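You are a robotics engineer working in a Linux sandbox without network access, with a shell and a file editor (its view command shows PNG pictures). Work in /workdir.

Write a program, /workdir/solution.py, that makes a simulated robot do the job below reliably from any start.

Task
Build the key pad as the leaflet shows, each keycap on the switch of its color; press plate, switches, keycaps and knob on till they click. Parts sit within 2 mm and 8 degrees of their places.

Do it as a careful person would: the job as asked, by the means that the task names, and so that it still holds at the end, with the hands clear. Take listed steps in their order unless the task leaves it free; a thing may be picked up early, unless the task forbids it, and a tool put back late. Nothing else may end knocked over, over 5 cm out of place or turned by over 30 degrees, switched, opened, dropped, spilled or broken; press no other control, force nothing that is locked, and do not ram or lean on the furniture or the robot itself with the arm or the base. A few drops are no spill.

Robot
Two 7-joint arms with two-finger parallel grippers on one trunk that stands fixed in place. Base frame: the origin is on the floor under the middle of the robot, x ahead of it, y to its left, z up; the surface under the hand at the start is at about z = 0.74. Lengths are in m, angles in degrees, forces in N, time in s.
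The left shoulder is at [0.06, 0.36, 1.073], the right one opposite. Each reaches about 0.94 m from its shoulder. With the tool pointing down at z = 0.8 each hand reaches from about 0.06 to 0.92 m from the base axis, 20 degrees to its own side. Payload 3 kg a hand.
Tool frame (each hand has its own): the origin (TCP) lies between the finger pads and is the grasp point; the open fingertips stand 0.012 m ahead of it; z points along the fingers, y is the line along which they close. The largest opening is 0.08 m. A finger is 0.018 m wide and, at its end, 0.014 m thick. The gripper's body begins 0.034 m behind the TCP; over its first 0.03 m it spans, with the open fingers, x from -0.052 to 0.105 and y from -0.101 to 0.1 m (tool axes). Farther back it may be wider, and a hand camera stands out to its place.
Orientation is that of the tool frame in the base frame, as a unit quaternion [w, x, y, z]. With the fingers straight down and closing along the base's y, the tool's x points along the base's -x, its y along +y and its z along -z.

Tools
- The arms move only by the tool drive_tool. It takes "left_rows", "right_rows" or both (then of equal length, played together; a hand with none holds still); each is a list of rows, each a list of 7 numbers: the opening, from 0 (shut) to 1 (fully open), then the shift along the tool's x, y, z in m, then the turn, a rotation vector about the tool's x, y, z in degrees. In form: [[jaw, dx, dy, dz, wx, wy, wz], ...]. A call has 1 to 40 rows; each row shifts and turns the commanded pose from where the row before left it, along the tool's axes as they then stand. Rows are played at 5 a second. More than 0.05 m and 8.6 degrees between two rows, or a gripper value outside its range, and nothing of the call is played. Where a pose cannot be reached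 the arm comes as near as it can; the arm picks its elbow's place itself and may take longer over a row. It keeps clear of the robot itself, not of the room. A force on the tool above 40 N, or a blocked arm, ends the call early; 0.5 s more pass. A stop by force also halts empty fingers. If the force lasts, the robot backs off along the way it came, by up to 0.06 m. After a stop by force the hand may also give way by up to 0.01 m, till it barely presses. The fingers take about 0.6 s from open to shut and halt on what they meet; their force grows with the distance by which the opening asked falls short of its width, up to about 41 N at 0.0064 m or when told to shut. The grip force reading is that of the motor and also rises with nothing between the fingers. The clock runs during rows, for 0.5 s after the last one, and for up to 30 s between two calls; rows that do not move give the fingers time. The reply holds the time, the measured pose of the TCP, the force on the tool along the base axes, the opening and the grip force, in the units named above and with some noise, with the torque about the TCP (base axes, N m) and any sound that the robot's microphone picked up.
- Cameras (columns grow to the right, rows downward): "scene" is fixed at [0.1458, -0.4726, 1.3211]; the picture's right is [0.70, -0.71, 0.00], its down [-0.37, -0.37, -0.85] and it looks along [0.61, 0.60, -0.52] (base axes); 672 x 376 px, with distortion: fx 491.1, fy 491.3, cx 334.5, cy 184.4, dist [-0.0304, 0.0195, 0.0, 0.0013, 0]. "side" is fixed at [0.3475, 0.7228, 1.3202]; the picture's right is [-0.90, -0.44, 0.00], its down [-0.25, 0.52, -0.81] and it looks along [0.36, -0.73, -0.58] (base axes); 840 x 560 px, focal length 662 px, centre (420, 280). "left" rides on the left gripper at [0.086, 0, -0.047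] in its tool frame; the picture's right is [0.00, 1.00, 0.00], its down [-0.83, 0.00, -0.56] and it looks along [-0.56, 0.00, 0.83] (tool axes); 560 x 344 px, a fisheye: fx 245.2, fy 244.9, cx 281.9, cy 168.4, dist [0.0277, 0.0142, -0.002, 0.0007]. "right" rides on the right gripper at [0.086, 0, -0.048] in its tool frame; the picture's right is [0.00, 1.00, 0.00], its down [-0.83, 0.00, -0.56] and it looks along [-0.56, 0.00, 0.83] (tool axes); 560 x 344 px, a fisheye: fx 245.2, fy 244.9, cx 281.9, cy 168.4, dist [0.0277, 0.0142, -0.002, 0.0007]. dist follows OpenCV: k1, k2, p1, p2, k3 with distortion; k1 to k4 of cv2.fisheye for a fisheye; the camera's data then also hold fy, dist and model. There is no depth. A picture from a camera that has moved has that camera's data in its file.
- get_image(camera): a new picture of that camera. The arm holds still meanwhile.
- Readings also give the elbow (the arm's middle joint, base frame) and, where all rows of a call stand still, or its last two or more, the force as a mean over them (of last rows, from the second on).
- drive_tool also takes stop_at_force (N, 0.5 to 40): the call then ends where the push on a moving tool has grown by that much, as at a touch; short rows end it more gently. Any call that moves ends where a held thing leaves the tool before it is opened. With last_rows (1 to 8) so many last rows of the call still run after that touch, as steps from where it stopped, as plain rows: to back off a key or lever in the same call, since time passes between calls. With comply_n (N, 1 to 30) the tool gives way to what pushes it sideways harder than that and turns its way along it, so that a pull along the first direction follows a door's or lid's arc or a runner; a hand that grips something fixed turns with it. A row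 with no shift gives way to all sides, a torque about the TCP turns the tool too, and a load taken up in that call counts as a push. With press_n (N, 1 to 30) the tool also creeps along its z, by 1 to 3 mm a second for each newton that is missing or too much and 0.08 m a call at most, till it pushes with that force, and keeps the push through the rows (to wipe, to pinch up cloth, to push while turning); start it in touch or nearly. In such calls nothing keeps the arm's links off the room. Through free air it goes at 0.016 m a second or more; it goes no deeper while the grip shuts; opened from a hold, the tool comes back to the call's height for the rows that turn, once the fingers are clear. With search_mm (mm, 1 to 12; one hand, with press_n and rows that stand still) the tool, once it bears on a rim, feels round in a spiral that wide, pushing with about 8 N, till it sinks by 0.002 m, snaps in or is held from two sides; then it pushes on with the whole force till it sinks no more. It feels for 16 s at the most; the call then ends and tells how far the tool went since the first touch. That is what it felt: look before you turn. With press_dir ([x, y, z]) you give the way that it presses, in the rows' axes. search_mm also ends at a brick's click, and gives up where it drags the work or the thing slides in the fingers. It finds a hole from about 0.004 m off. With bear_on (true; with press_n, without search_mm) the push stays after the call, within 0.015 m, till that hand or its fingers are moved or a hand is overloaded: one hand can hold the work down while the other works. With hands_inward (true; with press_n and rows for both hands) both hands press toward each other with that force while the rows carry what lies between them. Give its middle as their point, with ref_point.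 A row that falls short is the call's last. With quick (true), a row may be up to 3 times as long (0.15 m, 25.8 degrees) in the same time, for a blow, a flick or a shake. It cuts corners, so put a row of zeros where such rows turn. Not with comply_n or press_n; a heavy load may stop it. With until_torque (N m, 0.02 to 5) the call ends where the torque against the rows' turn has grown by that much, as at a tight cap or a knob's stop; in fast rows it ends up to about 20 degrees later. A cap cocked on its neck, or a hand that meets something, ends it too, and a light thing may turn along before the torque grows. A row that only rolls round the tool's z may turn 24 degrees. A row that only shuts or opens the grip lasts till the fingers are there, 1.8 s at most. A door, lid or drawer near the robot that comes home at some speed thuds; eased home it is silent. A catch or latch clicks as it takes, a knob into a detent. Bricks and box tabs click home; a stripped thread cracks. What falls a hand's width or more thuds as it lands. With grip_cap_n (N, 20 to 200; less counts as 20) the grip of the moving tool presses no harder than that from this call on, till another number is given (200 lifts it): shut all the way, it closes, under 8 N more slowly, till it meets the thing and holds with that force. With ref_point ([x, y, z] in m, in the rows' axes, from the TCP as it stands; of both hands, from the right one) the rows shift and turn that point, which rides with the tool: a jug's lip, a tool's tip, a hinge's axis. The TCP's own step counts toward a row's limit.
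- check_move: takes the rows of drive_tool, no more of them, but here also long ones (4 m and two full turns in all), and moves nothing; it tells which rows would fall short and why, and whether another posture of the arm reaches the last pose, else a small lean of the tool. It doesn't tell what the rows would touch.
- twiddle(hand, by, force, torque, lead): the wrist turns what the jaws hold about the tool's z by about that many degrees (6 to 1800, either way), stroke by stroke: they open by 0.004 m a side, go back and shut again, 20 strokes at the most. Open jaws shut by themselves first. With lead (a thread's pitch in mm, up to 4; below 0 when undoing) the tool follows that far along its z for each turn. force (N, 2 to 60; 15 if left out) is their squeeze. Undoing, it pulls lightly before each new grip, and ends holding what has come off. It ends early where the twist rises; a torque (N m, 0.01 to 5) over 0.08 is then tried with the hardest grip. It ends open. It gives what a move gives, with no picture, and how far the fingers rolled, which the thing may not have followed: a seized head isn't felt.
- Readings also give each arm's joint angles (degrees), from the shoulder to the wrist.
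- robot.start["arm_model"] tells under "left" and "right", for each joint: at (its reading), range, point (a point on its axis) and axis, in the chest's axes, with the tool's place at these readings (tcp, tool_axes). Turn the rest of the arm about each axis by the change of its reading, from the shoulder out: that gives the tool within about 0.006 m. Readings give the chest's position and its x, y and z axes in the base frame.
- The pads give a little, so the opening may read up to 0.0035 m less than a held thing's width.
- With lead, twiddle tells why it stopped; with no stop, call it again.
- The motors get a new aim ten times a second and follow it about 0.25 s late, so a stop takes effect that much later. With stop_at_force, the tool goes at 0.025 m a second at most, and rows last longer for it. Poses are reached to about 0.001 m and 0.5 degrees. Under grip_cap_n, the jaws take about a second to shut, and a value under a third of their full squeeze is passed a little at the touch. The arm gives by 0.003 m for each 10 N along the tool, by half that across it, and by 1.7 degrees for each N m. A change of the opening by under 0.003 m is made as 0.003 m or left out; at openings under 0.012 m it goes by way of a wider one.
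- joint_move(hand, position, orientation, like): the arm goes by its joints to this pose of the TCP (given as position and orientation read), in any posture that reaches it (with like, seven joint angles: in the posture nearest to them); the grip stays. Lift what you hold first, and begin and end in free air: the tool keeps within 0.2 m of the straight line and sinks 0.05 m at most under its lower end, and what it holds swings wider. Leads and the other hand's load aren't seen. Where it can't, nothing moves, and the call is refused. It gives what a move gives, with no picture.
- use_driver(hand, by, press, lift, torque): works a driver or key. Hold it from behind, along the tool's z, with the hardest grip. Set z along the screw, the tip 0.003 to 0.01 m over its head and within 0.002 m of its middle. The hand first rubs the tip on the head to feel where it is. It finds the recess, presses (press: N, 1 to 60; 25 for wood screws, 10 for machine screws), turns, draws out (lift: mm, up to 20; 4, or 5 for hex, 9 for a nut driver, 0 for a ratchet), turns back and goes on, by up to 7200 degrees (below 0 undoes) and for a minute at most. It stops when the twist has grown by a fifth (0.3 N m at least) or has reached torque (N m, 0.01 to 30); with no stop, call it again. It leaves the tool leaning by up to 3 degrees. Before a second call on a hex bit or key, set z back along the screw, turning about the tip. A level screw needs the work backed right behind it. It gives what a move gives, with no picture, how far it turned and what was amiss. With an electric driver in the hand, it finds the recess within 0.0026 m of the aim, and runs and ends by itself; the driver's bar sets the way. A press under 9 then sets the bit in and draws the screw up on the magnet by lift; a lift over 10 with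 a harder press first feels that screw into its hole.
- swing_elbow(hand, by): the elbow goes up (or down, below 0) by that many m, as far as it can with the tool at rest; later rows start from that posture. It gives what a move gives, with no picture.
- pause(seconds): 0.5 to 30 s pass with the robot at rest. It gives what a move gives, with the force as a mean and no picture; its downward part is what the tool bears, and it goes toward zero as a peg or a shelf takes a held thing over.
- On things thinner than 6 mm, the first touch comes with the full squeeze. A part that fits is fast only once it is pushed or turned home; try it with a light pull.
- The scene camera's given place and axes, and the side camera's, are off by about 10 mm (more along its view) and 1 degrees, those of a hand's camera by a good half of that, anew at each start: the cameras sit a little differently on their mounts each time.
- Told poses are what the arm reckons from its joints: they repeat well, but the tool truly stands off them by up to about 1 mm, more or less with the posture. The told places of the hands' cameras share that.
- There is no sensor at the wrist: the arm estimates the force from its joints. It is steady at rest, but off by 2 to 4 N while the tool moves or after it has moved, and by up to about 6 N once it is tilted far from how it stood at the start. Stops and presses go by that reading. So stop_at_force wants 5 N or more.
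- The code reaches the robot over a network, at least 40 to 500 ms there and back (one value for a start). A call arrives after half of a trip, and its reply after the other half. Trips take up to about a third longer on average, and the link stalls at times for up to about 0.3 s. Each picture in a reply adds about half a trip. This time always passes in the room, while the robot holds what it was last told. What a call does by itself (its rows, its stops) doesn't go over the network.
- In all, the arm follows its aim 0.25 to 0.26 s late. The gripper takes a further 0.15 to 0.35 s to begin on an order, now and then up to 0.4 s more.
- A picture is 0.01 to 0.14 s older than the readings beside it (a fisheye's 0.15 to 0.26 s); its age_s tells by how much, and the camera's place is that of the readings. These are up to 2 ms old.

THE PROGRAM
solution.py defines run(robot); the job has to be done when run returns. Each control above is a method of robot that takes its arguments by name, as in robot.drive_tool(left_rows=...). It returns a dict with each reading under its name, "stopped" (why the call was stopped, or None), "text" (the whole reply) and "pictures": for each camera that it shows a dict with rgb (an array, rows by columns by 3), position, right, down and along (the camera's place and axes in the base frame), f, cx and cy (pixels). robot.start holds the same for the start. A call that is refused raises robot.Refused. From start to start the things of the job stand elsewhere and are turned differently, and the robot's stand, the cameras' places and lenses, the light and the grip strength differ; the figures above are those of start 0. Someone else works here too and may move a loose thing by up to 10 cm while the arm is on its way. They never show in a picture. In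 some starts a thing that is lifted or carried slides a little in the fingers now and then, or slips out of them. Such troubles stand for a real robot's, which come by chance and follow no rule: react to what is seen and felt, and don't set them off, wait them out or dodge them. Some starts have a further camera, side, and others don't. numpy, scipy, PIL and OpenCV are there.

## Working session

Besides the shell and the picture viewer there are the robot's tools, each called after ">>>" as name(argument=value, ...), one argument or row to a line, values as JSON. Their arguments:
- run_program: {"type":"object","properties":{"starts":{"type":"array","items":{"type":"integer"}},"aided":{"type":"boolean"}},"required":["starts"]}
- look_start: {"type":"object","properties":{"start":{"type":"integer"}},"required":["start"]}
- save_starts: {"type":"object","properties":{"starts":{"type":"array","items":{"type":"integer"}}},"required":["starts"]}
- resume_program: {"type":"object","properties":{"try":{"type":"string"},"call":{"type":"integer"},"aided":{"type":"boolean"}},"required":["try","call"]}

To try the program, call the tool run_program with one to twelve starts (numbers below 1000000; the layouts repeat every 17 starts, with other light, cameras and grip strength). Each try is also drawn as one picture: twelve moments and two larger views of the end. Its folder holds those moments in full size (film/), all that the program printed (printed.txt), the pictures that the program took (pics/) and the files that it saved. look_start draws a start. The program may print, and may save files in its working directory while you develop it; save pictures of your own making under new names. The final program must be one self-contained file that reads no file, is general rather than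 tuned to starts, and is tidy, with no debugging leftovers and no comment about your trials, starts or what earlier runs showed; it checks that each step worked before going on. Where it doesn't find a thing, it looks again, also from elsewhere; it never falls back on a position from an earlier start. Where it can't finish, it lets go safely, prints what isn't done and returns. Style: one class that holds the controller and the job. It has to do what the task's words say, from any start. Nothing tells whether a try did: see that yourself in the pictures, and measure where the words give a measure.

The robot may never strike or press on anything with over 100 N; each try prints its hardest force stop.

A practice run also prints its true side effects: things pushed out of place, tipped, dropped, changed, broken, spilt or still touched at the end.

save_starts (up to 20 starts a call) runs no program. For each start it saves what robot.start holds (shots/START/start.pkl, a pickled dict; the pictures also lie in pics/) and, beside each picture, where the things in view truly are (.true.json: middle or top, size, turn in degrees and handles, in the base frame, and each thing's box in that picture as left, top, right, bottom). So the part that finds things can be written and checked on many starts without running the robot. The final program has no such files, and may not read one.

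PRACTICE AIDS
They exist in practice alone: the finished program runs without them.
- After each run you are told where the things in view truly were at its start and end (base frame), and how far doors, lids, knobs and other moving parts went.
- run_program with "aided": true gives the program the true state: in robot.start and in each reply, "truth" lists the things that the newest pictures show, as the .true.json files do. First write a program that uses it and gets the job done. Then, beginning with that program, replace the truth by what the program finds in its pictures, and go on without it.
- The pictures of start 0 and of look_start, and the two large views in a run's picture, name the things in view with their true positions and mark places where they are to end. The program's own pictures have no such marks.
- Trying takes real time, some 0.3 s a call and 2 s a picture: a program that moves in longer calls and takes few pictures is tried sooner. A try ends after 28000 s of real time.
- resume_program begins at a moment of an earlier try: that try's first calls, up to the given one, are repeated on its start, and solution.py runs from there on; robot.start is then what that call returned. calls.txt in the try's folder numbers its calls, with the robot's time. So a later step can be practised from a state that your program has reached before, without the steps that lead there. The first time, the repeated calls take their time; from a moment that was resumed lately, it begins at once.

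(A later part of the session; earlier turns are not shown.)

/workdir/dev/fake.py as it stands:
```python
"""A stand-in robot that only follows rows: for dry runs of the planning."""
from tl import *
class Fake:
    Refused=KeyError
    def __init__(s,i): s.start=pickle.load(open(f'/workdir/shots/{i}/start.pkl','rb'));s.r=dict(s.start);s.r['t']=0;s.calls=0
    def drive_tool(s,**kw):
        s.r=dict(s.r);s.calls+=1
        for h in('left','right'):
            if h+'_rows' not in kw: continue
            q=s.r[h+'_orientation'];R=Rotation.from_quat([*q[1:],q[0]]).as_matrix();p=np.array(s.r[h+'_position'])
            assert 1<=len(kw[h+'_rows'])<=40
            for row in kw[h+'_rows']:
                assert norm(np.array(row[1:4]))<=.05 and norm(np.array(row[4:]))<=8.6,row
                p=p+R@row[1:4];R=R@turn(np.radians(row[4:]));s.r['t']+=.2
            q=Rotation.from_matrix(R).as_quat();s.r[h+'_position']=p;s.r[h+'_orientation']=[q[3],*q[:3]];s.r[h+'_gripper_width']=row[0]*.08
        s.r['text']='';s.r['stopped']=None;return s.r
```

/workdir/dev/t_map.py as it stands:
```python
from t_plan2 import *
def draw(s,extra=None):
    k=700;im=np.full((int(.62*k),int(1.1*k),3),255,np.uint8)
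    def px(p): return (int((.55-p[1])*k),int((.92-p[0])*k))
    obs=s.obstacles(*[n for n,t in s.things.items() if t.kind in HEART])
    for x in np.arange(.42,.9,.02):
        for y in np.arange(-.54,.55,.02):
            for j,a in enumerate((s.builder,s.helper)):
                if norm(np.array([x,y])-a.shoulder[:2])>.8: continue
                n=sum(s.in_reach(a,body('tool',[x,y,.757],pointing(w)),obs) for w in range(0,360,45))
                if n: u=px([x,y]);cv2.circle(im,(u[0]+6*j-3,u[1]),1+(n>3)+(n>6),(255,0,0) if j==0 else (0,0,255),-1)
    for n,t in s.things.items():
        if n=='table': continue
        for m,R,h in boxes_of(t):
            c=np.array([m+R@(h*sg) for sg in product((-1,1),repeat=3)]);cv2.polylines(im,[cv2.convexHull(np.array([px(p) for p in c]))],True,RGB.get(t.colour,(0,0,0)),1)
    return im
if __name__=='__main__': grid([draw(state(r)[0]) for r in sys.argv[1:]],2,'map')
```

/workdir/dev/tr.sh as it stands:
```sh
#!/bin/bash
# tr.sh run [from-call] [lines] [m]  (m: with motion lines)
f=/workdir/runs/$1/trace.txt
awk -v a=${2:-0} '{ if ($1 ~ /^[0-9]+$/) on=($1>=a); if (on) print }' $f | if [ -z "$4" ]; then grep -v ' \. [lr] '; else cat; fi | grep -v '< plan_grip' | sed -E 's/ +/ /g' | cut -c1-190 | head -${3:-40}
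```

```bash
cd /workdir && cat dev/t_plan2.py dev/t_scans.py | head -90; cat runs/049_start11/printed.txt | head -60; cat runs/049_start13/printed.txt | head -60
```

```text
from fake import *
def state(run,k=-1):
    i=int(run.split('start')[1]);L=[e for f in sorted(glob.glob(f'/workdir/runs/{run}/log*.pkl')) for e in pickle.load(open(f,'rb'))['log']];e=L[k]
    r=Fake(i%17);s=KeyPadBuilder(r);s.things=e['things'];s.pad=e['pad'];s.colours=e['colours'];s.todo=e['todo']
    for a in s.arms:
        a.mount[:],a.level,a.jaw=e['arms'][a.name]
        if a.name==e['builder']: s.builder=a
        else: s.helper=a
    s.arm=[a for a in s.arms if a.name==e['arm']][0];s.arm.held=e['held'];s.readings=dict(e['readings']);return s,e
def put(s,pose,w):
    q=Rotation.from_matrix(pose.R).as_quat();n=s.arm.name
    s.readings[n+'_position']=pose.p;s.readings[n+'_orientation']=[q[3],*q[:3]];s.readings[n+'_gripper_width']=w
if __name__=='__main__':
  for run in sys.argv[1:]:
    s,e=state(run);t0=time.time();out=[]
    for n,t in e['truth'].items():
        if n not in s.things and n in s.todo: b=tbody(t);b.score=1;s.things[n]=b
    if not s.can_work_on(s.things['base'],STRETCH+.006):
        s.arm=s.builder;around=s.obstacles('base','table');p=s.plan_drag('base',lambda b:s.can_work_on(b,STRETCH-.01) and clearance(boxes_of(b),around)>.01);out.append('BASE %s'%(p and p[1]*1e3))
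        if p: s.things['base'].p+=p[1]
    for n in list(s.todo):
        o=n[:2]+n.split()[-1][0]+':'
        if n not in s.things: out.append(o+'?');s.things[n]=body(n.split()[-1],[0,0,0],colour=n.split()[0]);s.note_fitted(n);continue
        for step in range(4):
            g=s.plan_grip(n,s.arms)
            if not g: o+='--';break
            o+='%s%.0f'%('Q' if g.square else 'B' if g.arm is s.builder else 'H',g.cost)
            if g.square: break
            s.arm=g.arm;s.arm.held=gripped(s.things.pop(n),g.pose,g.middle);put(s,raised(g.pose,.024),g.width-.0015);t1=time.time()
            try: pose=s.plan_drop();s.things[n]=placed(s.arm.held,pose);o+='(%.0f,%.0f,%.0f%s)'%(*s.things[n].p*1e3-[0,0,740],' %.0fs'%(time.time()-t1) if time.time()-t1>3 else '')
            except RuntimeError: o+='!NOPLACE';s.things[n]=placed(s.arm.held,g.pose);break
            finally: s.arm.held=None
        if ':Q' not in o or g.cost>8: out.append(o)
        s.note_fitted(n)
    print(run[4:],' '.join(out),'%.0fs'%(time.time()-t0),flush=True)
"""t_scans.py out runs: replays logged scans; records all candidates and the outcome against the truth"""
from t_plan2 import *
import re,fake,tl
G=KeyPadBuilder.scan.__globals__;real=G['identify']
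def scans(run):
    out=[];ctx='';n=0
    for l in open(f'/workdir/runs/{run}/trace.txt'):
        m=re.match(r'\s*(\d+)\s+(\d+)\s+\d+\s+([<>!]) (\w+)(.*)',l)
        if not m: continue
        if m[3]=='>' and m[4] in('inspect','hunt','calibrate'):
            if m[4]!='calibrate': name=re.search(r'\[([a-z ]+)',m[5])[1];ctx=m[4];n=0
            else: cal=True
        if m[3]=='<' and m[4]=='calibrate': out.append((int(m[2]),8,None)) if 'tray' in m[5] else 0;skip=int(m[2])
        if m[3]=='<' and m[4]=='scan' and int(m[2])!=skip:
            n+=1
            if ctx=='inspect' or n<3: out.append((int(m[2]),2 if ctx=='inspect' else 3,name))
    return out
def entries(run):
    for f in sorted(glob.glob(f'/workdir/runs/{run}/log*.pkl')):
        for e in pickle.load(open(f,'rb'))['log']: yield e
def builder(run,e):
    s=KeyPadBuilder(Fake(int(run.split('start')[1])%17));s.things=e['things'];s.pad=e['pad'];s.colours=e['colours'];s.todo=e['todo']
    for a in s.arms:
        a.mount[:],a.level,a.jaw=e['arms'][a.name]
        if a.name==e['builder']: s.builder=a
        else: s.helper=a
    s.arm=[a for a in s.arms if a.name==e['arm']][0];s.arm.held=e['held'];s.readings=dict(e['readings']);return s
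def viewof(e,mount):
    v=make_view(e['picture']);set_mount(v,mount);v.tool=e['tool'];v.blocks=blinds(v.tool,e['width']);return v
if __name__=='__main__':
  rec=[]
  for run in sys.argv[2:]:
    mounts=pickle.load(open(f'/workdir/runs/{run}/log00.pkl','rb'))['mounts'];todo={k:(n,name) for k,n,name in scans(run) if k<170};last=[];seen={};t0=time.time()
    for k,e in enumerate(entries(run),1):
        last=(last+[e])[-8:]
        if k>170: break
        if k not in todo: continue
        n,name=todo[k];seen[name]=seen.get(name,0)+1
        if seen[name]>4: continue
        s=builder(run,e);V=[viewof(x,mounts[x['arm']]) for x in last[-n:]];T={a:tbody(t) for a,t in e['truth'].items()};T={a:b for a,b in T.items() if b.kind in HEART}
        mid={a:np.array(e['truth'][a]['centre']) for a in T}
        if n==8: s.things[s.arm.name+' tray'].p[2]=.739;middle,span=s.things[s.arm.name+' tray'].p,.2;s.things['table'].p[2]=.739
        elif n==2: middle,span=heart(s.things[name]),.055
        else: middle,span=V[2].tool.p+V[2].tool.R@np.array([10,0,130])*MM,.17
        cands=[]
        def spy(c,spot,views,others):
            p=real(c,spot,views,others)
            if p:
                near=min(mid,key=lambda a:norm(mid[a]-heart(p))+.003*(a!=p.name))
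                cands.append(dict(name=p.name,score=p.score,cover=p.cover,tilt=tilt_of(p.R),near=near,d=norm(mid[near]-heart(p))*1e3,ttilt=e['truth'][near]['tilt'],p=heart(p),edges=p.edges,loose=near in s.todo))
            return p
        G['identify']=spy;t1=time.time();found=s.scan(V,middle,span)
        ghosts=[a for a in found if a not in mid or norm(mid[a]-heart(s.things[a]))>.006]
        wrong=[a for a in found if a not in ghosts and abs(tilt_of(s.things[a].R)-e['truth'][a]['tilt'])>20]
        missed=[a for a in mid if a in (s.todo if n<8 or len(s.todo)>1 else mid) and a not in found and norm((mid[a]-middle)[:2])<{2:.02,3:.1,8:.13}[n]]
solution.py:711: RuntimeWarning: invalid value encountered in scalar divide
  part.cover = part.match / max(np.abs(seen).sum(), 0.6 * np.abs(sketches).sum())
199 yellow switch has slipped out of the fingers.
389 green switch is not where it was.
463 orange switch has slipped out of the fingers.
865 orange keycap has slipped out of the fingers.
1027 orange keycap is not to be found.
ABORT 'repeats'
calls 1519 pictures 387 t 3439.1 todo ['orange keycap']
304 blue switch is not where it was.
896 fingers have not taken hold of the purple keycap.
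Not done: purple keycap, knob.
calls 1181 pictures 197 t 2540.2 todo ['purple keycap']
```

```bash
cd /workdir/dev && python3 t_map.py 049_start11 049_start13 049_start15 049_start16
```

```text
(no output)
```

View /workdir/v/map.png

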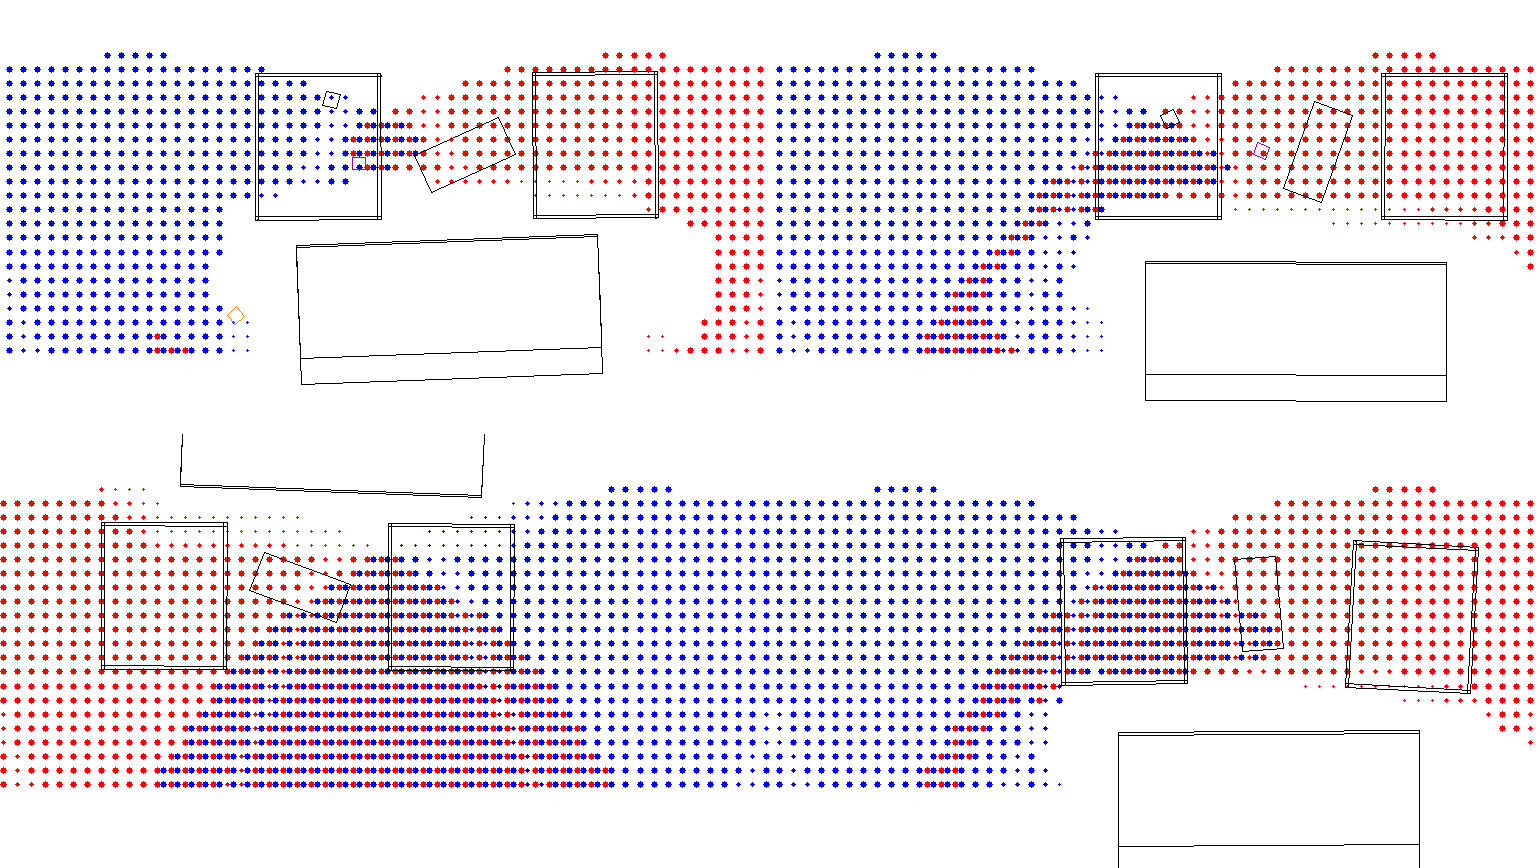

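```bash
cd /workdir && dev/tr.sh 049_start13 860 110
```

```text
 860 137 1743 < track right tray True <tray [ 711.51 -414.53 742.09] y-0.3 t0.1 s0.96> (0.0s)
 860 137 1743 < scan 
 <purple keycap [ 705.36 -256.79 768.89] y-114.0 t43.3 s0.67> true [-2.36 -2.21 -3.89] t40 (8.4s)
 860 137 1743 < inspect (8.4s)
 860 137 1743 < track plate True <plate [ 703.11 -232.76 763.5 ] y-19.8 t0.0 s0.83> (0.2s)
 860 137 1743 < is_seated purple keycap False (0.2s)
 860 137 1743 > shove [purple keycap]
 860 137 1743 < plan_shove [right, <tool [ 729.59 -255.28 785.98] y-145.7 t160.0 s0.00>, [-25.9 -18.79 0. ]] (5.8s)
 868 137 1777 < shove True (5.9s)
 868 137 1777 > take [purple keycap]
 868 137 1777 > inspect [purple keycap, 64.89]
 872 139 1782 < track right tray True <tray [ 710.12 -413.9 742.39] y-0.2 t0.1 s0.83> (0.0s)
 872 139 1782 < scan 
 <purple keycap [ 712.72 -286.93 748.52] y13.2 t101.2 s0.63> true [-4.72 -1.07 -9.52] t106 (7.5s)
 872 139 1782 > inspect [purple keycap, 64.89]
 876 141 1794 < track right tray True <tray [ 710.2 -414.37 742.47] y-0.2 t0.1 s0.97> (0.0s)
 876 141 1794 < scan 
 <purple keycap [ 712.89 -286.51 748.13] y31.5 t103.4 s0.56> true [-4.89 -1.49 -9.13] t106 (7.6s)
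 876 141 1794 < inspect (7.6s)
 876 141 1794 < inspect (15.2s)
 876 141 1794 < is_seated purple keycap False (0.0s)
 876 141 1794 > shove [purple keycap]
 876 141 1794 < plan_shove [right, <tool [ 681.85 -279.48 755.26] y-108.5 t180.0 s0.00>, [15.17 -5.09 0. ]] (0.2s)
 884 141 1818 < shove True (0.2s)
 884 141 1818 > take [purple keycap]
 884 141 1818 > inspect [purple keycap, 58.07]
 888 143 1824 < track right tray True <tray [ 710.19 -414.48 742.58] y-0.0 t0.1 s0.94> (0.0s)
 888 143 1824 < scan 
 <purple keycap [ 725.75 -293.81 749.3 ] y23.0 t111.5 s0.65> true [ -5.75 -1.19 -10.3 ] t106 (6.1s)
 888 143 1824 < inspect (6.1s)
 888 143 1824 < is_seated purple keycap False (0.0s)
 888 143 1824 > pick [purple keycap, <grip right sq0 c63.5 o31.1 [ 719.19 -300.34 756.45] y57 l15>, [<>, <>]]
 895 144 1844 ! pick RuntimeError('the fingers have not taken hold of the purple keycap')
 895 144 1844 ! take RuntimeError('the fingers have not taken hold of the purple keycap')
 895 144 1844 > recover []
 896 144 1846 > take [purple keycap]
 896 144 1846 > inspect [purple keycap, 54.57]
 900 146 1851 < track right tray True <tray [ 709.99 -414.68 742.79] y-0.0 t0.1 s0.97> (0.0s)
 900 146 1851 < scan 
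 <purple keycap [ 719.58 -307.29 749. ] y-14.9 t107.4 s0.63> true [ -5.58 2.29 -10. ] t106 (6.8s)
 900 146 1851 < inspect (6.9s)
 900 146 1851 < is_seated purple keycap False (0.0s)
 900 146 1851 > take [purple keycap]
 900 146 1851 > inspect [purple keycap, 4.56]
 904 148 1866 < track right tray True <tray [ 711.1 -414.86 742.52] y-0.0 t0.1 s0.92> (0.0s)
 904 148 1866 < scan 
 <purple keycap [ 719.33 -307.05 748.64] y-27.4 t105.3 s0.69> true [-5.33 2.05 -9.64] t106 (4.2s)
 904 148 1866 < inspect (4.2s)
 904 148 1866 < is_seated purple keycap False (0.0s)
 904 148 1866 > make_room [purple keycap]
 904 148 1866 > shove [purple keycap]
 904 148 1866 < plan_shove [right, <tool [ 740.71 -304.39 755.47] y92.6 t180.0 s0.00>, [-15.98 -0.72 0. ]] (0.2s)
 906 148 1876 * swing_elbow right [ 30. 46. -30. 94. 29. 47. 75.] -> [11. 42. -7. 95. 6. 43. 88.] [ 0. -0.1 0.3]
 916 148 1896 < shove True (0.3s)
 916 148 1896 > take [purple keycap]
 916 148 1896 > inspect [purple keycap, 4.632]
 921 150 1904 < track right tray True <tray [ 711.01 -414.63 742.47] y-0.0 t0.0 s0.94> (0.0s)
 921 150 1904 < scan 
 <purple keycap [ 704.49 -307.37 748.71] y2.4 t106.7 s0.78> true [-5.49 -0.63 -9.71] t106 (4.8s)
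 921 150 1904 < inspect (4.8s)
 921 150 1904 < is_seated purple keycap False (0.0s)
 921 150 1904 > make_room [purple keycap]
 921 150 1904 > shove [purple keycap]
 921 150 1904 < plan_shove [right, <tool [ 719.68 -306.75 751.54] y2.4 t180.0 s0.00>, [-15.99 -0.66 0. ]] (0.1s)
 923 150 1918 * swing_elbow right [ -31. 50. 41. 98. -42. 49. -154.] -> [ -16. 42. 23. 100. -23. 42. -164.] [ 0.1 -0.3 0.9]
 931 150 1934 < shove True (0.2s)
 931 150 1934 > take [purple keycap]
 931 150 1934 > inspect [purple keycap, 4.717]
 936 152 1945 < track right tray True <tray [ 711.17 -414.53 742.53] y-0.1 t0.0 s0.95> (0.0s)
 936 152 1945 < scan 
 <purple keycap [ 689.05 -308.09 748.6 ] y-2.2 t105.9 s0.72> true [-5.05 0.09 -9.6 ] t106 (5.0s)
 936 152 1945 < inspect (5.0s)
 936 152 1945 < is_seated purple keycap False (0.0s)
 936 152 1945 > make_room [purple keycap]
 936 152 1945 > shove [purple keycap]
 936 152 1945 < plan_shove [right, <tool [ 664.26 -307.51 751.34] y177.8 t180.0 s0.00>, [15.99 -0.62 0. ]] (0.2s)
 949 152 1974 < shove True (0.3s)
 949 152 1974 > take [purple keycap]
 949 152 1974 > inspect [purple keycap, 4.537]
 953 154 1979 < track right tray True <tray [ 711.39 -414.44 742.3 ] y-0.2 t0.1 s0.95> (0.0s)
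 953 154 1979 < scan 
 <purple keycap [ 701.8 -308.75 748.67] y-3.9 t106.2 s0.68> true [-4.8 -0.25 -9.67] t106 (4.8s)
 953 154 1979 < inspect (4.9s)
 953 154 1979 < is_seated purple keycap False (0.0s)
 953 154 1979 > make_room [purple keycap]
 953 154 1979 > shove [purple keycap]
 953 154 1979 < plan_shove [right, <tool [ 716.89 -306.45 751.48] y6.1 t180.0 s0.00>, [-15.91 -1.69 0. ]] (0.2s)
 955 154 1993 * swing_elbow right [ -18. 42. 25. 101. -25. 42. -166.] -> [ -10. 40. 16. 101. -16. 40. -171.] [-0.7 -0.4 -0.3]
 963 154 2009 < shove True (0.3s)
 963 154 2009 > take [purple keycap]
 963 154 2009 > inspect [purple keycap, 4.518]
 965 154 2016 * swing_elbow right [ 16. 42. -17. 97. 17. 44. -14.] -> [ 4. 40. -3. 97. 3. 43. -6.] [-0.1 -0.2 -0.1]
 969 156 2022 < track right tray True <tray [ 711.09 -414.55 742.14] y-0.2 t0.1 s0.94> (0.0s)
 969 156 2022 < scan 
 <purple keycap [ 678.98 -311.06 748.75] y-173.5 t177.0 s0.56> true [-0.98 0.06 -8.75] t180 (5.1s)
 969 156 2022 < inspect (5.2s)
 969 156 2022 < is_seated purple keycap False (0.0s)
 969 156 2022 > pick [purple keycap, <grip right sq0 c85.4 o26.7 [ 678.65 -309.71 755.75] y97 l15>, [<>, <>]]
 971 156 2031 * swing_elbow right [-22. 38. 25. 110. -1. 37. -98.] -> [ -15. 36. 18. 110. 7. 38. -102.] [0. 0.5 0.2]
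 978 157 2045 < pick None <purple keycap [ 3.56 -0. 6.64] y90.0 t13.9 s0.00> (0.1s)
 978 157 2045 > set_down []
 978 157 2045 < plan_drop <tool [ 636.64 -292.37 756.86] y95.7 t150.0 s0.00> (1.3s)
 983 157 2061 > take [purple keycap]
 983 157 2061 > inspect [purple keycap, -84.55]
 987 159 2066 < track right tray True <tray [ 711.09 -415.97 742.95] y0.1 t0.2 s0.99> (0.0s)
 987 159 2066 < scan 
 <purple keycap [ 640.91 -278.58 748.9 ] y-102.4 t178.4 s0.69> true [ 0.09 0.58 -8.9 ] t180 (4.3s)
 987 159 2066 < inspect (4.3s)
 987 159 2066 < is_seated purple keycap False (0.0s)
 987 159 2066 > pick [purple keycap, <grip right sq0 c81.8 o26.3 [ 640.29 -281.1 754.87] y78 l15>, [<>, <>]]
```

```bash
cd /workdir && dev/tr.sh 049_start13 815 48 m | cut -c1-170; echo ......; dev/tr.sh 049_start13 987 200 | grep -v 'track\|inspect\|is_seated\|> take\|swing\|< scan'
```

```text
 815 131 1666 . r 0 [ 682.6 -245.7 794.6] F [ 0.7 -0.3 4.5] w0.0 
 816 131 1667 . r 1 [ 682.9 -245.5 794.6] F [-1.1 -0.3 7.9] w0.0 
 817 131 1668 . r 1 [ 683. -245.4 794.5] F [-1.4 0.2 11.4] w0.0 
 818 131 1670 . r 1 [ 682.8 -245.4 794.4] F [ 0.5 -0. 14.4] w0.0 
 819 131 1671 . r 1 [ 682.9 -245.3 794.3] F [-2. -0.7 19.1] w0.0 
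 820 131 1672 . r 1 [ 682.9 -245.3 794.2] F [-2.9 -1. 22.7] w0.0 
 821 131 1674 . r 1 [ 682.9 -245.1 794. ] F [-1.6 -1.8 25.4] w0.0 
 822 131 1675 . r 1 [ 682.5 -245.3 793.2] F [-0.3 -1.2 26.4] w0.0 ['heard: snap'] 
 823 131 1677 . r 4 [ 682.6 -245.4 793.5] F [1.7 0.4 4.5] w0.0 
 823 131 1677 < push True (0.0s)
 824 131 1679 . r 5 [ 682.4 -246.5 819.8] F [ 2.2 -0.4 -0.2] w0.0 
 824 131 1679 < press True (0.1s)
 824 131 1679 > take [purple keycap]
 824 131 1679 > inspect [purple keycap, 89.7]
 825 131 1682 . r 13 [730. -11.8 827.1] F [1.2 0. 0.6] w35.9 
 826 131 1684 . r 2 [732.4 -14.4 797.1] F [ 0.4 -0.4 1. ] w35.9 
 828 132 1686 . r 4 [646.9 -37.7 797.8] F [ 0.6 -0. 0.7] w35.9 
 829 133 1686 < track left tray True <tray [710.84 -5.04 738.57] y0.0 t0.1 s1.00> (0.0s)
 829 133 1686 < scan 
 <purple keycap [686.76 -63.64 742.74] y0.0 t0.0 s0.99> true [-0.76 0.64 1.26] t0 (0.2s)
 829 133 1686 < inspect (0.3s)
 829 133 1686 < is_seated purple keycap False (0.0s)
 829 133 1686 > pick [purple keycap, <grip right sq1 c0.5 o26.0 [686.76 -63.64 757.14] y90 l0>, [<>, <>]]
 830 133 1689 . r 3 [686.6 -63.5 789.3] F [0.1 0.6 1.1] w25.9 
 832 134 1691 . r 5 [686.4 -64.3 769.2] F [1. 1.4 2.6] w25.9 
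 833 134 1692 . r 1 [686.5 -62.7 769.3] F [ 1.3 -0.1 2. ] w25.9 
 834 134 1694 . r 1 [686.5 -62.7 769.4] F [ 1.3 -0.1 2.1] w25.9 
 835 134 1695 . r 1 [686.6 -64.2 769.3] F [0.6 0.8 1.9] w25.9 
 836 134 1698 . r 9 [686.9 -63.6 755.8] F [-1.6 -2. 9.1] w25.9 stopped in row 11 (right hand): the force on the tool change
 837 134 1699 . r 3 [687. -63.7 755.8] F [0.7 0.7 1.7] w25.9 stopped in row 4 (right hand): the force on the tool changed
 838 134 1700 . r 1 [687.2 -63.7 758.1] F [ 0.4 1. -0.1] w25.9 
 839 134 1702 . r 0 [687.2 -63.7 758.1] F [ 0.4 1.3 -0.4] w17.3 
 840 134 1705 . r 5 [687.3 -63.7 781.8] F [-0.3 -0.5 -0.8] w17.3 
 841 134 1706 . r 0 [687.3 -63.7 781.8] F [-0.3 -0.4 -0.9] w17.0 
 841 134 1706 < pick None <purple keycap [-0.05 -0. 14.6 ] y-90.0 t179.8 s0.00> (0.1s)
 841 134 1706 > insert []
 841 134 1706 > line_up []
 842 134 1711 . r 20 [ 705.8 -257. 850. ] F [0.6 0.4 0.6] w17.0 
 843 134 1713 . r 4 [ 705.8 -257.5 819.2] F [ 0.6 -0.5 2. ] w17.0 
 844 135 1713 < check_hold [<purple keycap [-1.27 0.35 15.6 ] y-89.3 t179.3 s0.00>, 0.7838] <purple keycap [-0.05 -0. 14.6 ] y-90.0 t179.8 s0.00> true [-0.51 -0.69 15.3 ]
 844 135 1713 < track plate True <plate [ 700.06 -236.28 763.9 ] y-22.0 t0.3 s0.83> (0.1s)
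 844 135 1713 < line_up <tool [ 705.65 -257.1 784.94] y158.0 t171.2 s0.00> (0.3s)
 845 135 1716 . r 5 [ 709.3 -259. 795.2] F [-0.4 -0.6 1.8] w17.0 
 846 135 1718 . r 6 [ 710.4 -259. 789.4] F [ 0.6 -0.6 2. ] w17.0 stopped in row 7 (right hand): the force on the tool changed
 847 135 1719 . r 3 [ 710.5 -258.9 789.4] F [ 1.4 -0.4 2.2] w17.0 stopped in row 4 (right hand): the force on the tool changed
 848 135 1721 . r 1 [ 710.6 -259.2 794. ] F [ 1. 0.6 -0.4] w17.0 
 848 135 1721 > feel_in [<tool [ 705.65 -257.1 784.94] y158.0 t171.2 s0.00>, 0.007476, 0.002976]
 849 135 1722 . r 2 [ 706.2 -257.1 792.4] F [ 1.4 -0.6 0.5] w17.0 
......
 <purple keycap [ 640.91 -278.58 748.9 ] y-102.4 t178.4 s0.69> true [ 0.09 0.58 -8.9 ] t180 (4.3s)
 987 159 2066 > pick [purple keycap, <grip right sq0 c81.8 o26.3 [ 640.29 -281.1 754.87] y78 l15>, [<>, <>]]
 996 160 2090 < pick None <purple keycap [-0.62 -0. 6.07] y0.0 t16.3 s0.00> (0.1s)
 996 160 2090 > set_down []
 996 160 2090 < plan_drop <tool [ 649.38 -300.08 758.43] y123.5 t150.0 s0.00> (1.3s)
 <purple keycap [ 645.64 -288.5 748.53] y-152.6 t179.2 s0.66> true [-0.64 0.5 -8.53] t180 (4.2s)
1005 162 2110 > pick [purple keycap, <grip right sq0 c82.8 o26.2 [ 646.83 -290.7 754.49] y117 l15>, [<>, <>]]
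1013 163 2133 < pick None <purple keycap [-1. 0. 6.54] y90.0 t14.5 s0.00> (0.1s)
1013 163 2133 > set_down []
1013 163 2133 < plan_drop <tool [ 637.11 -288.13 759.06] y117.6 t150.0 s0.00> (1.3s)
 <purple keycap [ 632.61 -277.11 748.73] y-154.7 t175.8 s0.64> true [ 2.39 -6.89 -7.73] t135 (4.5s)
1022 165 2155 > pick [purple keycap, <grip right sq0 c86.4 o23.7 [ 633.76 -279.15 754.71] y115 l15>, [<>, <>]]
1032 166 2181 < pick None <purple keycap [-0.57 0. 5.7 ] y90.0 t11.9 s0.00> (0.1s)
1032 166 2181 > set_down []
1032 166 2181 < plan_drop <tool [ 636.99 -288.14 758.12] y114.8 t150.0 s0.00> (1.3s)
 <purple keycap [ 636.46 -275.98 748.91] y-155.8 t177.1 s0.76> true [-0.46 -0.02 -8.91] t180 (4.0s)
1041 168 2202 > shove [purple keycap]
1041 168 2202 < plan_shove [right, <tool [ 652.95 -293.13 752.68] y-45.8 t180.0 s0.00>, [-11.15 11.47 0. ]] (0.4s)
1052 168 2232 < shove True (0.5s)
 <purple keycap [ 623.29 -267.36 749.04] y-136.6 t178.9 s0.62> true [-0.29 0.36 -9.04] t180 (4.6s)
1057 170 2241 > pick [purple keycap, <grip right sq0 c87.3 o26.3 [ 625.23 -265.62 755.8 ] y43 l8>, [<>, <>]]
1065 171 2260 < pick None <purple keycap [4.76 0. 6.16] y0.0 t8.0 s0.00> (0.1s)
1065 171 2260 > set_down []
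1065 171 2260 < plan_drop <tool [ 710.01 -134.8 755.08] y-105.6 t144.0 s0.00> (1.4s)
1073 173 2278 > hunt [purple keycap]
 <purple keycap [ 703.55 -150.91 748.63] y-104.8 t176.8 s0.59> true [-0.55 -0.09 -8.63] t180
 <knob [749.82 -21.52 742.83] y-1.7 t0.0 s1.00> true [-0.82 0.52 1.17] t0 (9.3s)
 <purple keycap [ 703.75 -151.02 748.65] y-105.1 t179.8 s0.85> true [-0.75 0.02 -8.65] t180 (3.1s)
 <purple keycap [ 704.29 -148.94 753.41] y70.5 t142.9 s0.56> true [ -1.29 -2.06 -13.41] t180 (4.3s)
1090 180 2321 > pick [purple keycap, <grip right sq0 c71.4 o27.3 [ 703.84 -151. 760.42] y73 l0>, [<>, <>]]
1100 181 2343 < pick None <purple keycap [-2.17 0. 7.09] y-180.0 t37.0 s0.00> (0.1s)
1100 181 2343 > set_down []
1100 181 2343 < plan_drop <tool [ 708.71 -139.7 758.03] y-107.1 t144.0 s0.00> (0.9s)
 <purple keycap [ 705.58 -151.56 748.21] y-106.8 t176.7 s0.53> true [-0.58 -1.44 -8.21] t180 (3.7s)
1108 183 2358 > pick [purple keycap, <grip right sq0 c86.9 o26.7 [ 705.74 -151.61 756.76] y73 l36>, [<>, <>]]
1115 184 2376 < pick None <purple keycap [-4.43 0. 6.66] y0.0 t34.3 s0.00> (0.1s)
1115 184 2376 > set_down []
1115 184 2376 < plan_drop <tool [ 716.87 -136.19 757.01] y118.3 t158.0 s0.00> (0.7s)
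 <purple keycap [ 725.61 -149.47 748.28] y-150.9 t177.7 s0.78> true [-0.61 0.47 -8.28] t180 (5.9s)
1127 186 2404 > pick [purple keycap, <grip right sq0 c80.4 o26.1 [ 725.57 -149.37 755.37] y-61 l22>, [<>, <>]]
1137 187 2433 < pick None <purple keycap [ 2.3 -0. 5.92] y-90.0 t24.2 s0.00> (0.1s)
1137 187 2433 > set_down []
1137 187 2433 < plan_drop <tool [ 709.47 -136.87 755.69] y-106.0 t144.0 s0.00> (0.9s)
1146 189 2452 > hunt [purple keycap]
 <purple keycap [ 704.35 -151.61 749.08] y-110.2 t176.0 s0.64> true [-0.35 0.61 -9.08] t180
 <knob [749.84 -21.47 742.69] y25.5 t0.0 s0.99> true [-0.84 0.47 1.31] t0 (7.1s)
 <purple keycap [ 704.47 -151.55 748.67] y-108.8 t178.9 s0.91> true [-0.47 0.55 -8.67] t180 (4.4s)
 <purple keycap [ 704.36 -151.86 748.92] y-110.4 t178.1 s0.59> true [-0.36 0.86 -8.92] t180 (3.5s)
1166 196 2501 > pick [purple keycap, <grip right sq0 c83.7 o26.4 [ 705.35 -149.45 755.7 ] y70 l36>, [<>, <>]]
1173 197 2518 < pick None <purple keycap [-2.6 0. 7.26] y-0.0 t37.4 s0.00> (0.1s)
1173 197 2518 > set_down []
1173 197 2518 < plan_drop <tool [ 717.85 -137.34 758.07] y114.8 t158.0 s0.00> (0.7s)
```

```bash
cd /workdir && grep -n 'blue keycap\|blue switch' runs/049_start16/trace.txt | grep '> pick\|> press\|> insert\|> take' | cut -c1-140; cat runs/049_start16/printed.txt; ls runs/049_start16 runs/049_start16/film | head -40
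```

```text
347: 222   43   467 > take [blue switch]
361: 227   45   475   > pick [blue switch, <grip right sq1 c4.2 o23.6 [737.48  29.56 762.17] y36 l0>, [<>, <>]]
829: 532   89  1105 > take [blue keycap]
842: 537   91  1114   > pick [blue keycap, <grip right sq1 c1.2 o26.0 [631.46  23.66 757.14] y119 l0>, [<>, <>]]
347 purple switch is not where it was.
The key pad is built.
calls 816 pictures 124 t 1649.8 todo []
runs/049_start16:
calls.txt
film
film.png
log00.pkl
log01.pkl
log02.pkl
log03.pkl
pics
printed.txt
solution.py
trace.txt

runs/049_start16/film:
00_0s.png
01_55s.png
02_94s.png
03_162s.png
04_249s.png
05_392s.png
06_540s.png
07_796s.png
08_929s.png
09_1148s.png
10_1349s.png
11_1650s.png
```

```bash
cd /workdir && dev/tr.sh 049_start13 848 22 m | cut -c1-170; cat dev/feel.py
```

```text
 848 135 1721 . r 1 [ 710.6 -259.2 794. ] F [ 1. 0.6 -0.4] w17.0 
 848 135 1721 > feel_in [<tool [ 705.65 -257.1 784.94] y158.0 t171.2 s0.00>, 0.007476, 0.002976]
 849 135 1722 . r 2 [ 706.2 -257.1 792.4] F [ 1.4 -0.6 0.5] w17.0 
 850 135 1724 . r 4 [ 705.8 -257. 788.3] F [1.2 1.3 1.5] w17.0 stopped in row 4 (right hand): the force on the tool changed
 851 135 1727 . r 11 [ 705.9 -257.1 787.9] F [2.6 1.2 2.7] w17.0 
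 852 135 1728 . r 2 [ 706. -257.3 787.6] F [0. 0.6 8.3] w17.0 
 853 135 1730 . r 1 [ 705.9 -257.2 787.7] F [2.4 1.3 3.1] w17.0 
 853 135 1730 < feel_in True (0.0s)
 854 135 1731 . r 0 [ 706. -257.1 787.7] F [ 1.7 -0.1 2.2] w20.8 
 855 135 1733 . r 5 [ 705.2 -256.8 815.1] F [-0.5 -0.3 -0.5] w20.8 
 855 135 1733 > take [purple keycap]
 855 135 1733 > inspect [purple keycap, 123.1]
 856 135 1739 . r 23 [ 717.4 -189. 859. ] F [ 0.6 -0.4 0.4] w35.9 
 857 135 1741 . r 2 [ 717.4 -188.1 828.3] F [ 0.8 -0.5 1.4] w35.9 
 859 136 1743 . r 4 [ 660. -255.9 828.2] F [0.9 0.7 1.7] w35.9 
 860 137 1743 < track right tray True <tray [ 711.51 -414.53 742.09] y-0.3 t0.1 s0.96> (0.0s)
 860 137 1743 < scan 
 <purple keycap [ 705.36 -256.79 768.89] y-114.0 t43.3 s0.67> true [-2.36 -2.21 -3.89] t40 (8.4s)
 860 137 1743 < inspect (8.4s)
 860 137 1743 < track plate True <plate [ 703.11 -232.76 763.5 ] y-19.8 t0.0 s0.83> (0.2s)
 860 137 1743 < is_seated purple keycap False (0.2s)
 860 137 1743 > shove [purple keycap]
import re,sys
def nums(s): return [float(x) for x in re.findall(r'-?\d+\.?\d*',s)]
pat=sys.argv[1]
for run in sys.argv[2:]:
    L=open(f'/workdir/runs/{run}/trace.txt').read().split('\n');name='';hold=''
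    for i,l in enumerate(L):
        if '< pick' in l: name=re.search(r'<([a-z ]+) \[',l[l.index('< pick')+3:]).group(1);w=L[i-1].split(' w')[-1].strip()
        if '< check_hold' in l:
            v=re.findall(r'\[([-\d. ]+)\]',l);hold='seen %s true-held %s'%(re.search(r', ([\d.]+)\]',l).group(1)[:4] if re.search(r', ([\d.]+)\]',l) else '',[round(a-b,1) for a,b in zip(nums(v[-1]),nums(v[-2]))])
        if '> feel_in' in l and re.search(pat,name):
            z=nums(l[l.index('<tool'):])[2];zs=[];j=i+1
            while ' . ' in L[j][14:] and len(L[j])-len(L[j][15:].lstrip())>len(l)-len(l[15:].lstrip()):
                if 'stopped' in L[j] or 'snap' in L[j]: zs.append('%.1f'%(nums(L[j][L[j].index('['):])[2]-z)+'*'*('snap' in L[j]))
                last=nums(L[j][L[j].index('['):])[2]-z;j+=1
            print(run[4:],l[:4],name,w,hold,' '.join(zs[:4]),'end %.1f'%last,'FAIL' if '!' in L[j] else '')
```

```bash
cd /workdir && dev/tr.sh 049_start16 536 42 m | cut -c1-170; python3 dev/feel.py 'keycap' 049_start16 049_start15 049_start17 049_start13 049_start11 041_start4 041_start7 041_start6
```

```text
 536 90 1114 . r 4 [584.5 26.8 797.4] F [0.9 0.6 0.3] w35.9 
 537 91 1114 < track left tray True <tray [661.02 44.02 738.54] y0.1 t0.2 s0.94> (0.0s)
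 537 91 1114 < scan 
 <blue keycap [631.46 23.66 742.74] y28.8 t0.0 s0.94> true [-0.46 1.34 1.26] t0 (1.1s)
 537 91 1114 < inspect (1.2s)
 537 91 1114 < is_seated blue keycap False (0.0s)
 537 91 1114 > pick [blue keycap, <grip right sq1 c1.2 o26.0 [631.46 23.66 757.14] y119 l0>, [<>, <>]]
 538 91 1117 . r 3 [630.8 24.2 789.4] F [-0. 0.5 0.6] w26.0 
 540 92 1120 . r 5 [632.6 24.6 769.3] F [ 0.8 -1. 0.8] w26.0 
 541 92 1121 . r 1 [631.8 23.7 769.7] F [0.1 0.6 1. ] w26.0 
 542 92 1124 . r 10 [631.7 23.2 756.4] F [0. 0. 1.8] w26.0 stopped in row 10 (right hand): the force on the tool change
 543 92 1125 . r 3 [631.9 23.2 756.5] F [0.1 0.5 0.9] w26.0 stopped in row 3 (right hand): the force on the tool changed
 544 92 1126 . r 1 [631.8 24.6 758.6] F [ 0.9 0.3 -0.4] w26.0 
 545 92 1127 . r 1 [632. 23.5 758.4] F [ 0.9 0. -1.2] w26.0 
 546 92 1130 . r 0 [632.1 23.6 758.6] F [ 0.7 -0.4 1.2] w16.9 
 547 92 1132 . r 5 [631.7 23.5 782.4] F [ 1.5 -0.1 -0.3] w16.9 
 548 92 1133 . r 0 [631.6 23.5 782.3] F [ 1.9 -0. -0.4] w16.9 
 548 92 1133 < pick None <blue keycap [-0.37 -0. 14.4 ] y-90.0 t180.0 s0.00> (0.1s)
 548 92 1133 > insert []
 548 92 1133 > line_up []
 549 92 1138 . r 20 [ 663.9 -161.7 849.8] F [ 0.5 -0.2 0.2] w16.9 
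 550 92 1140 . r 4 [ 662.5 -161.7 820. ] F [ 1. -0.6 0.3] w16.9 
 551 93 1140 < check_hold [<blue keycap [ 9.71 -1.17 17.86] y-89.7 t177.7 s0.00>, 0.6522] <blue keycap [-0.37 -0. 14.4 ] y-90.0 t180.0 s0.00> true [-1.58 -0.35 14.99] t1 
 551 93 1140 < track plate True <plate [ 675.56 -145.97 763.64] y-173.5 t0.6 s0.89> (0.1s)
 551 93 1140 < line_up <tool [ 664.16 -162.27 784.82] y-173.5 t179.4 s0.00> (0.2s)
 551 93 1140 > feel_in [<tool [ 664.16 -162.27 784.82] y-173.5 t179.4 s0.00>, 0.007, 0.0026]
 552 93 1142 . r 6 [ 664.9 -163.1 791.5] F [ 0.4 -0.3 2. ] w16.9 
 553 93 1144 . r 1 [ 664. -161.8 791.5] F [ 1.5 -0.2 0.2] w16.9 
 554 93 1145 . r 4 [ 663.6 -161.7 789. ] F [ 1.4 -0.1 0.1] w16.9 stopped in row 4 (right hand): the force on the tool changed
 555 93 1148 . r 11 [ 663.6 -161.7 788.5] F [-0.5 1.5 2.2] w16.9 
 556 93 1150 . r 3 [ 663.2 -161.7 788.3] F [-2.4 1.9 8.2] w16.9 
 557 93 1153 . r 11 [ 663.2 -161.7 788.5] F [-0.6 1.3 3. ] w16.9 
 558 93 1155 . r 3 [ 663.2 -161.7 788.6] F [-3.6 1.4 11. ] w16.9 stopped in row 5 (right hand): the force on the tool changed
 559 93 1159 . r 19 [ 663.3 -161.6 788.5] F [0. 0.3 3.2] w16.9 
 560 93 1161 . r 3 [ 663.1 -161.2 788.6] F [1.3 0.2 0.8] w16.9 stopped in row 4 (right hand): the force on the tool changed
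 561 93 1165 . r 19 [ 663.4 -161.6 788.5] F [-0.7 -1.1 3.8] w16.9 
 562 93 1167 . r 3 [ 663.2 -161.2 788.6] F [1. 0.7 0.8] w16.9 stopped in row 4 (right hand): the force on the tool changed
 563 93 1170 . r 11 [ 663.4 -161.6 788.5] F [-0.9 1.1 2.4] w16.9 
 564 93 1171 . r 3 [ 663.4 -161.4 788.6] F [-0.1 0.4 1.3] w16.9 stopped in row 4 (right hand): the force on the tool changed
 564 93 1171 < feel_in False (0.1s)
 564 93 1171 > push [<tool [ 664.16 -162.27 784.82] y-173.5 t179.4 s0.00>]
 565 93 1172 . r 0 [ 663.4 -161.4 788.6] F [-0. 0.3 0.7] w16.9 
start16  440 red keycap 16.9 seen 0.70 true-held [-0.5, -0.3, 0.6] 2.2 end 2.2 
start16  512 yellow keycap 16.9 seen 0.59 true-held [-1.2, 0.7, -0.2] 4.6 3.0 end 2.1 
start16  551 blue keycap 16.9 seen 0.65 true-held [-1.2, -0.3, 0.6] 4.2 3.8 3.8 3.8 end 3.8 
start16  622 green keycap 16.9 seen 0.6 true-held [-1.6, 1.7, 1.8] 4.9 end 3.3 
start16  682 orange keycap 16.9 seen 0.59 true-held [-0.3, 1.7, 1.7] 3.6 end 2.7 
start16  757 purple keycap 16.9 seen 0.72 true-held [-0.9, 1.1, 1.5] 3.0 2.7 end 2.7 
start15  534 red keycap 16.5 seen 0.89 true-held [-0.0, 0.3, 2.0] 2.9 end 2.8 
start15  626 yellow keycap 16.9 seen 0.82 true-held [0.2, 0.2, 0.0]  end 0.6 
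start15  676 blue keycap 16.9 seen 0.82 true-held [0.3, -0.2, 0.0]  end 1.1 
start15  749 green keycap 16.9 seen 0.86 true-held [-0.6, -0.9, 0.8] 2.2 end 1.9 
start15  820 orange keycap 16.9 seen 0.88 true-held [-0.3, -0.4, 1.0] 2.1 end 1.8 
start15  968 orange keycap 16.9 seen 0.8 true-held [0.1, -0.3, 0.8] 3.1 1.8 end 1.6 
start15 1031 orange keycap 16.9 seen 0.82 true-held [-1.2, -0.9, 0.4]  end 2.0 
start15 1092 purple keycap 16.9 seen 1 true-held [-0.1, -0.5, 0.6] 2.1 end 1.2 
start17  535 red keycap 16.8 seen 0.85 true-held [-0.2, 0.1, 0.8] 2.8 end 2.1 
start17  620 yellow keycap 17.1 seen 0.85 true-held [-0.0, 0.8, -0.5] 2.7 end 1.7 
start17  678 blue keycap 16.8 seen 0.71 true-held [0.6, 0.8, 0.1] 2.9 2.2 end 2.2 
start17  717 green keycap 16.8 seen 0.72 true-held [1.2, 0.7, 1.3] 4.1 2.6 end 2.6 
start17  761 green keycap 16.8 seen 0.73 true-held [1.0, 1.1, 1.5] 4.5 end 3.1 
start17  810 green keycap 16.8 seen 0.78 true-held [0.8, 0.5, 1.7] 3.9 end 2.4 
start17  858 orange keycap 16.8 seen 0.86 true-held [2.1, 0.5, 1.3] 3.3 end 2.8 
start17  934 purple keycap 16.8 seen 0.65 true-held [1.5, 0.5, 1.5] 3.5 end 2.9 
start17 1079 purple keycap 16.8 seen 0.78 true-held [1.0, 0.9, 1.3] 2.4 2.1 end 2.1 
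start17 1138 purple keycap 16.8 seen 0.74 true-held [0.7, 1.0, 3.6] 8.9 9.1 9.4 9.4 end 9.2 
start17 1156 purple keycap 16.8 seen 0.69 true-held [0.5, 1.2, 34.6] 10.1 9.8 9.8 9.7 end 9.7 
start13  529 red keycap 17.0 seen 0.82 true-held [-0.2, 0.3, -0.1] 2.2 end 2.2 
start13  579 yellow keycap 17.0 seen 0.82 true-held [0.6, 0.2, -0.2] 2.2 end 2.2 
start13  611 blue keycap 17.0 seen 0.63 true-held [0.0, 0.4, -0.5] 2.6 end 2.6 
start13  685 green keycap 17.0 seen 0.74 true-held [-0.1, -0.2, 0.8] 2.7 end 2.3 
start13  797 orange keycap 17.0 seen 0.73 true-held [0.7, -1.1, 0.6] 3.1 end 3.1 
start13  848 purple keycap 17.0 seen 0.78 true-held [-0.5, -0.7, 0.7] 3.4 end 2.8 
start11  642 red keycap 16.9 seen 0.82 true-held [-1.1, -0.0, 0.1]  end 1.0 
start11  702 yellow keycap 16.9 seen 0.75 true-held [-0.1, 0.4, 1.0] 3.5 3.5 3.5 3.3 end 3.3 
start11  767 blue keycap 16.9 seen 0.75 true-held [0.1, -0.4, 0.2]  end 1.4 
start11  802 green keycap 16.9 seen 0.73 true-held [0.1, -1.0, 2.8] 3.6 end 2.8 
start4  398 red keycap 16.8 seen 0.87 true-held [-0.7, -0.1, 1.1] 4.0 3.5 3.5 3.6 end 3.6 
start4  440 yellow keycap 16.8 seen 0.72 true-held [-0.2, -0.5, 0.8] 3.5 2.6 2.6 2.5 end 2.5 
start4  494 blue keycap 16.8 seen 0.77 true-held [-0.4, -0.3, 0.4] 2.6 end 2.0 
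start4  533 green keycap 16.8 seen 0.65 true-held [-0.7, -1.0, 2.1] 4.5 3.9 end 3.9 
start4  581 orange keycap 16.8 seen 0.78 true-held [-0.7, -1.5, 2.2] 4.7 3.4 3.2 3.1 end 3.1 
start4  631 purple keycap 16.8 seen 0.76 true-held [-1.3, -1.9, 1.9] 5.0 4.5 4.3 3.9 end 3.8 
start4  652 purple keycap 16.8 seen 0.76 true-held [-1.2, -1.8, 2.1] 4.6 4.0 end 3.8 
start7  464 red keycap 17.0 seen 0.75 true-held [1.1, 0.1, -0.1] 3.0 end 2.4 
start7  520 yellow keycap 16.7 seen 0.81 true-held [0.3, -0.3, -0.3] 3.2 2.8 2.8 2.3 end 2.3 
start7  572 blue keycap 17.0 seen 0.78 true-held [0.7, -0.2, 0.1] 2.6 end 2.6 
start7  626 green keycap 16.7 seen 0.85 true-held [1.2, -0.8, 1.6] 5.0 end 3.0 
start7  741 orange keycap 17.0 seen 0.81 true-held [0.3, -0.8, 1.9]  end 3.4 
start7  789 purple keycap 17.0 seen 0.79 true-held [1.1, -0.8, 2.1]  end 4.5 
start6  515 red keycap 17.0 seen 0.82 true-held [-1.0, 0.5, 0.9] 2.7 2.7 end 2.6 
```

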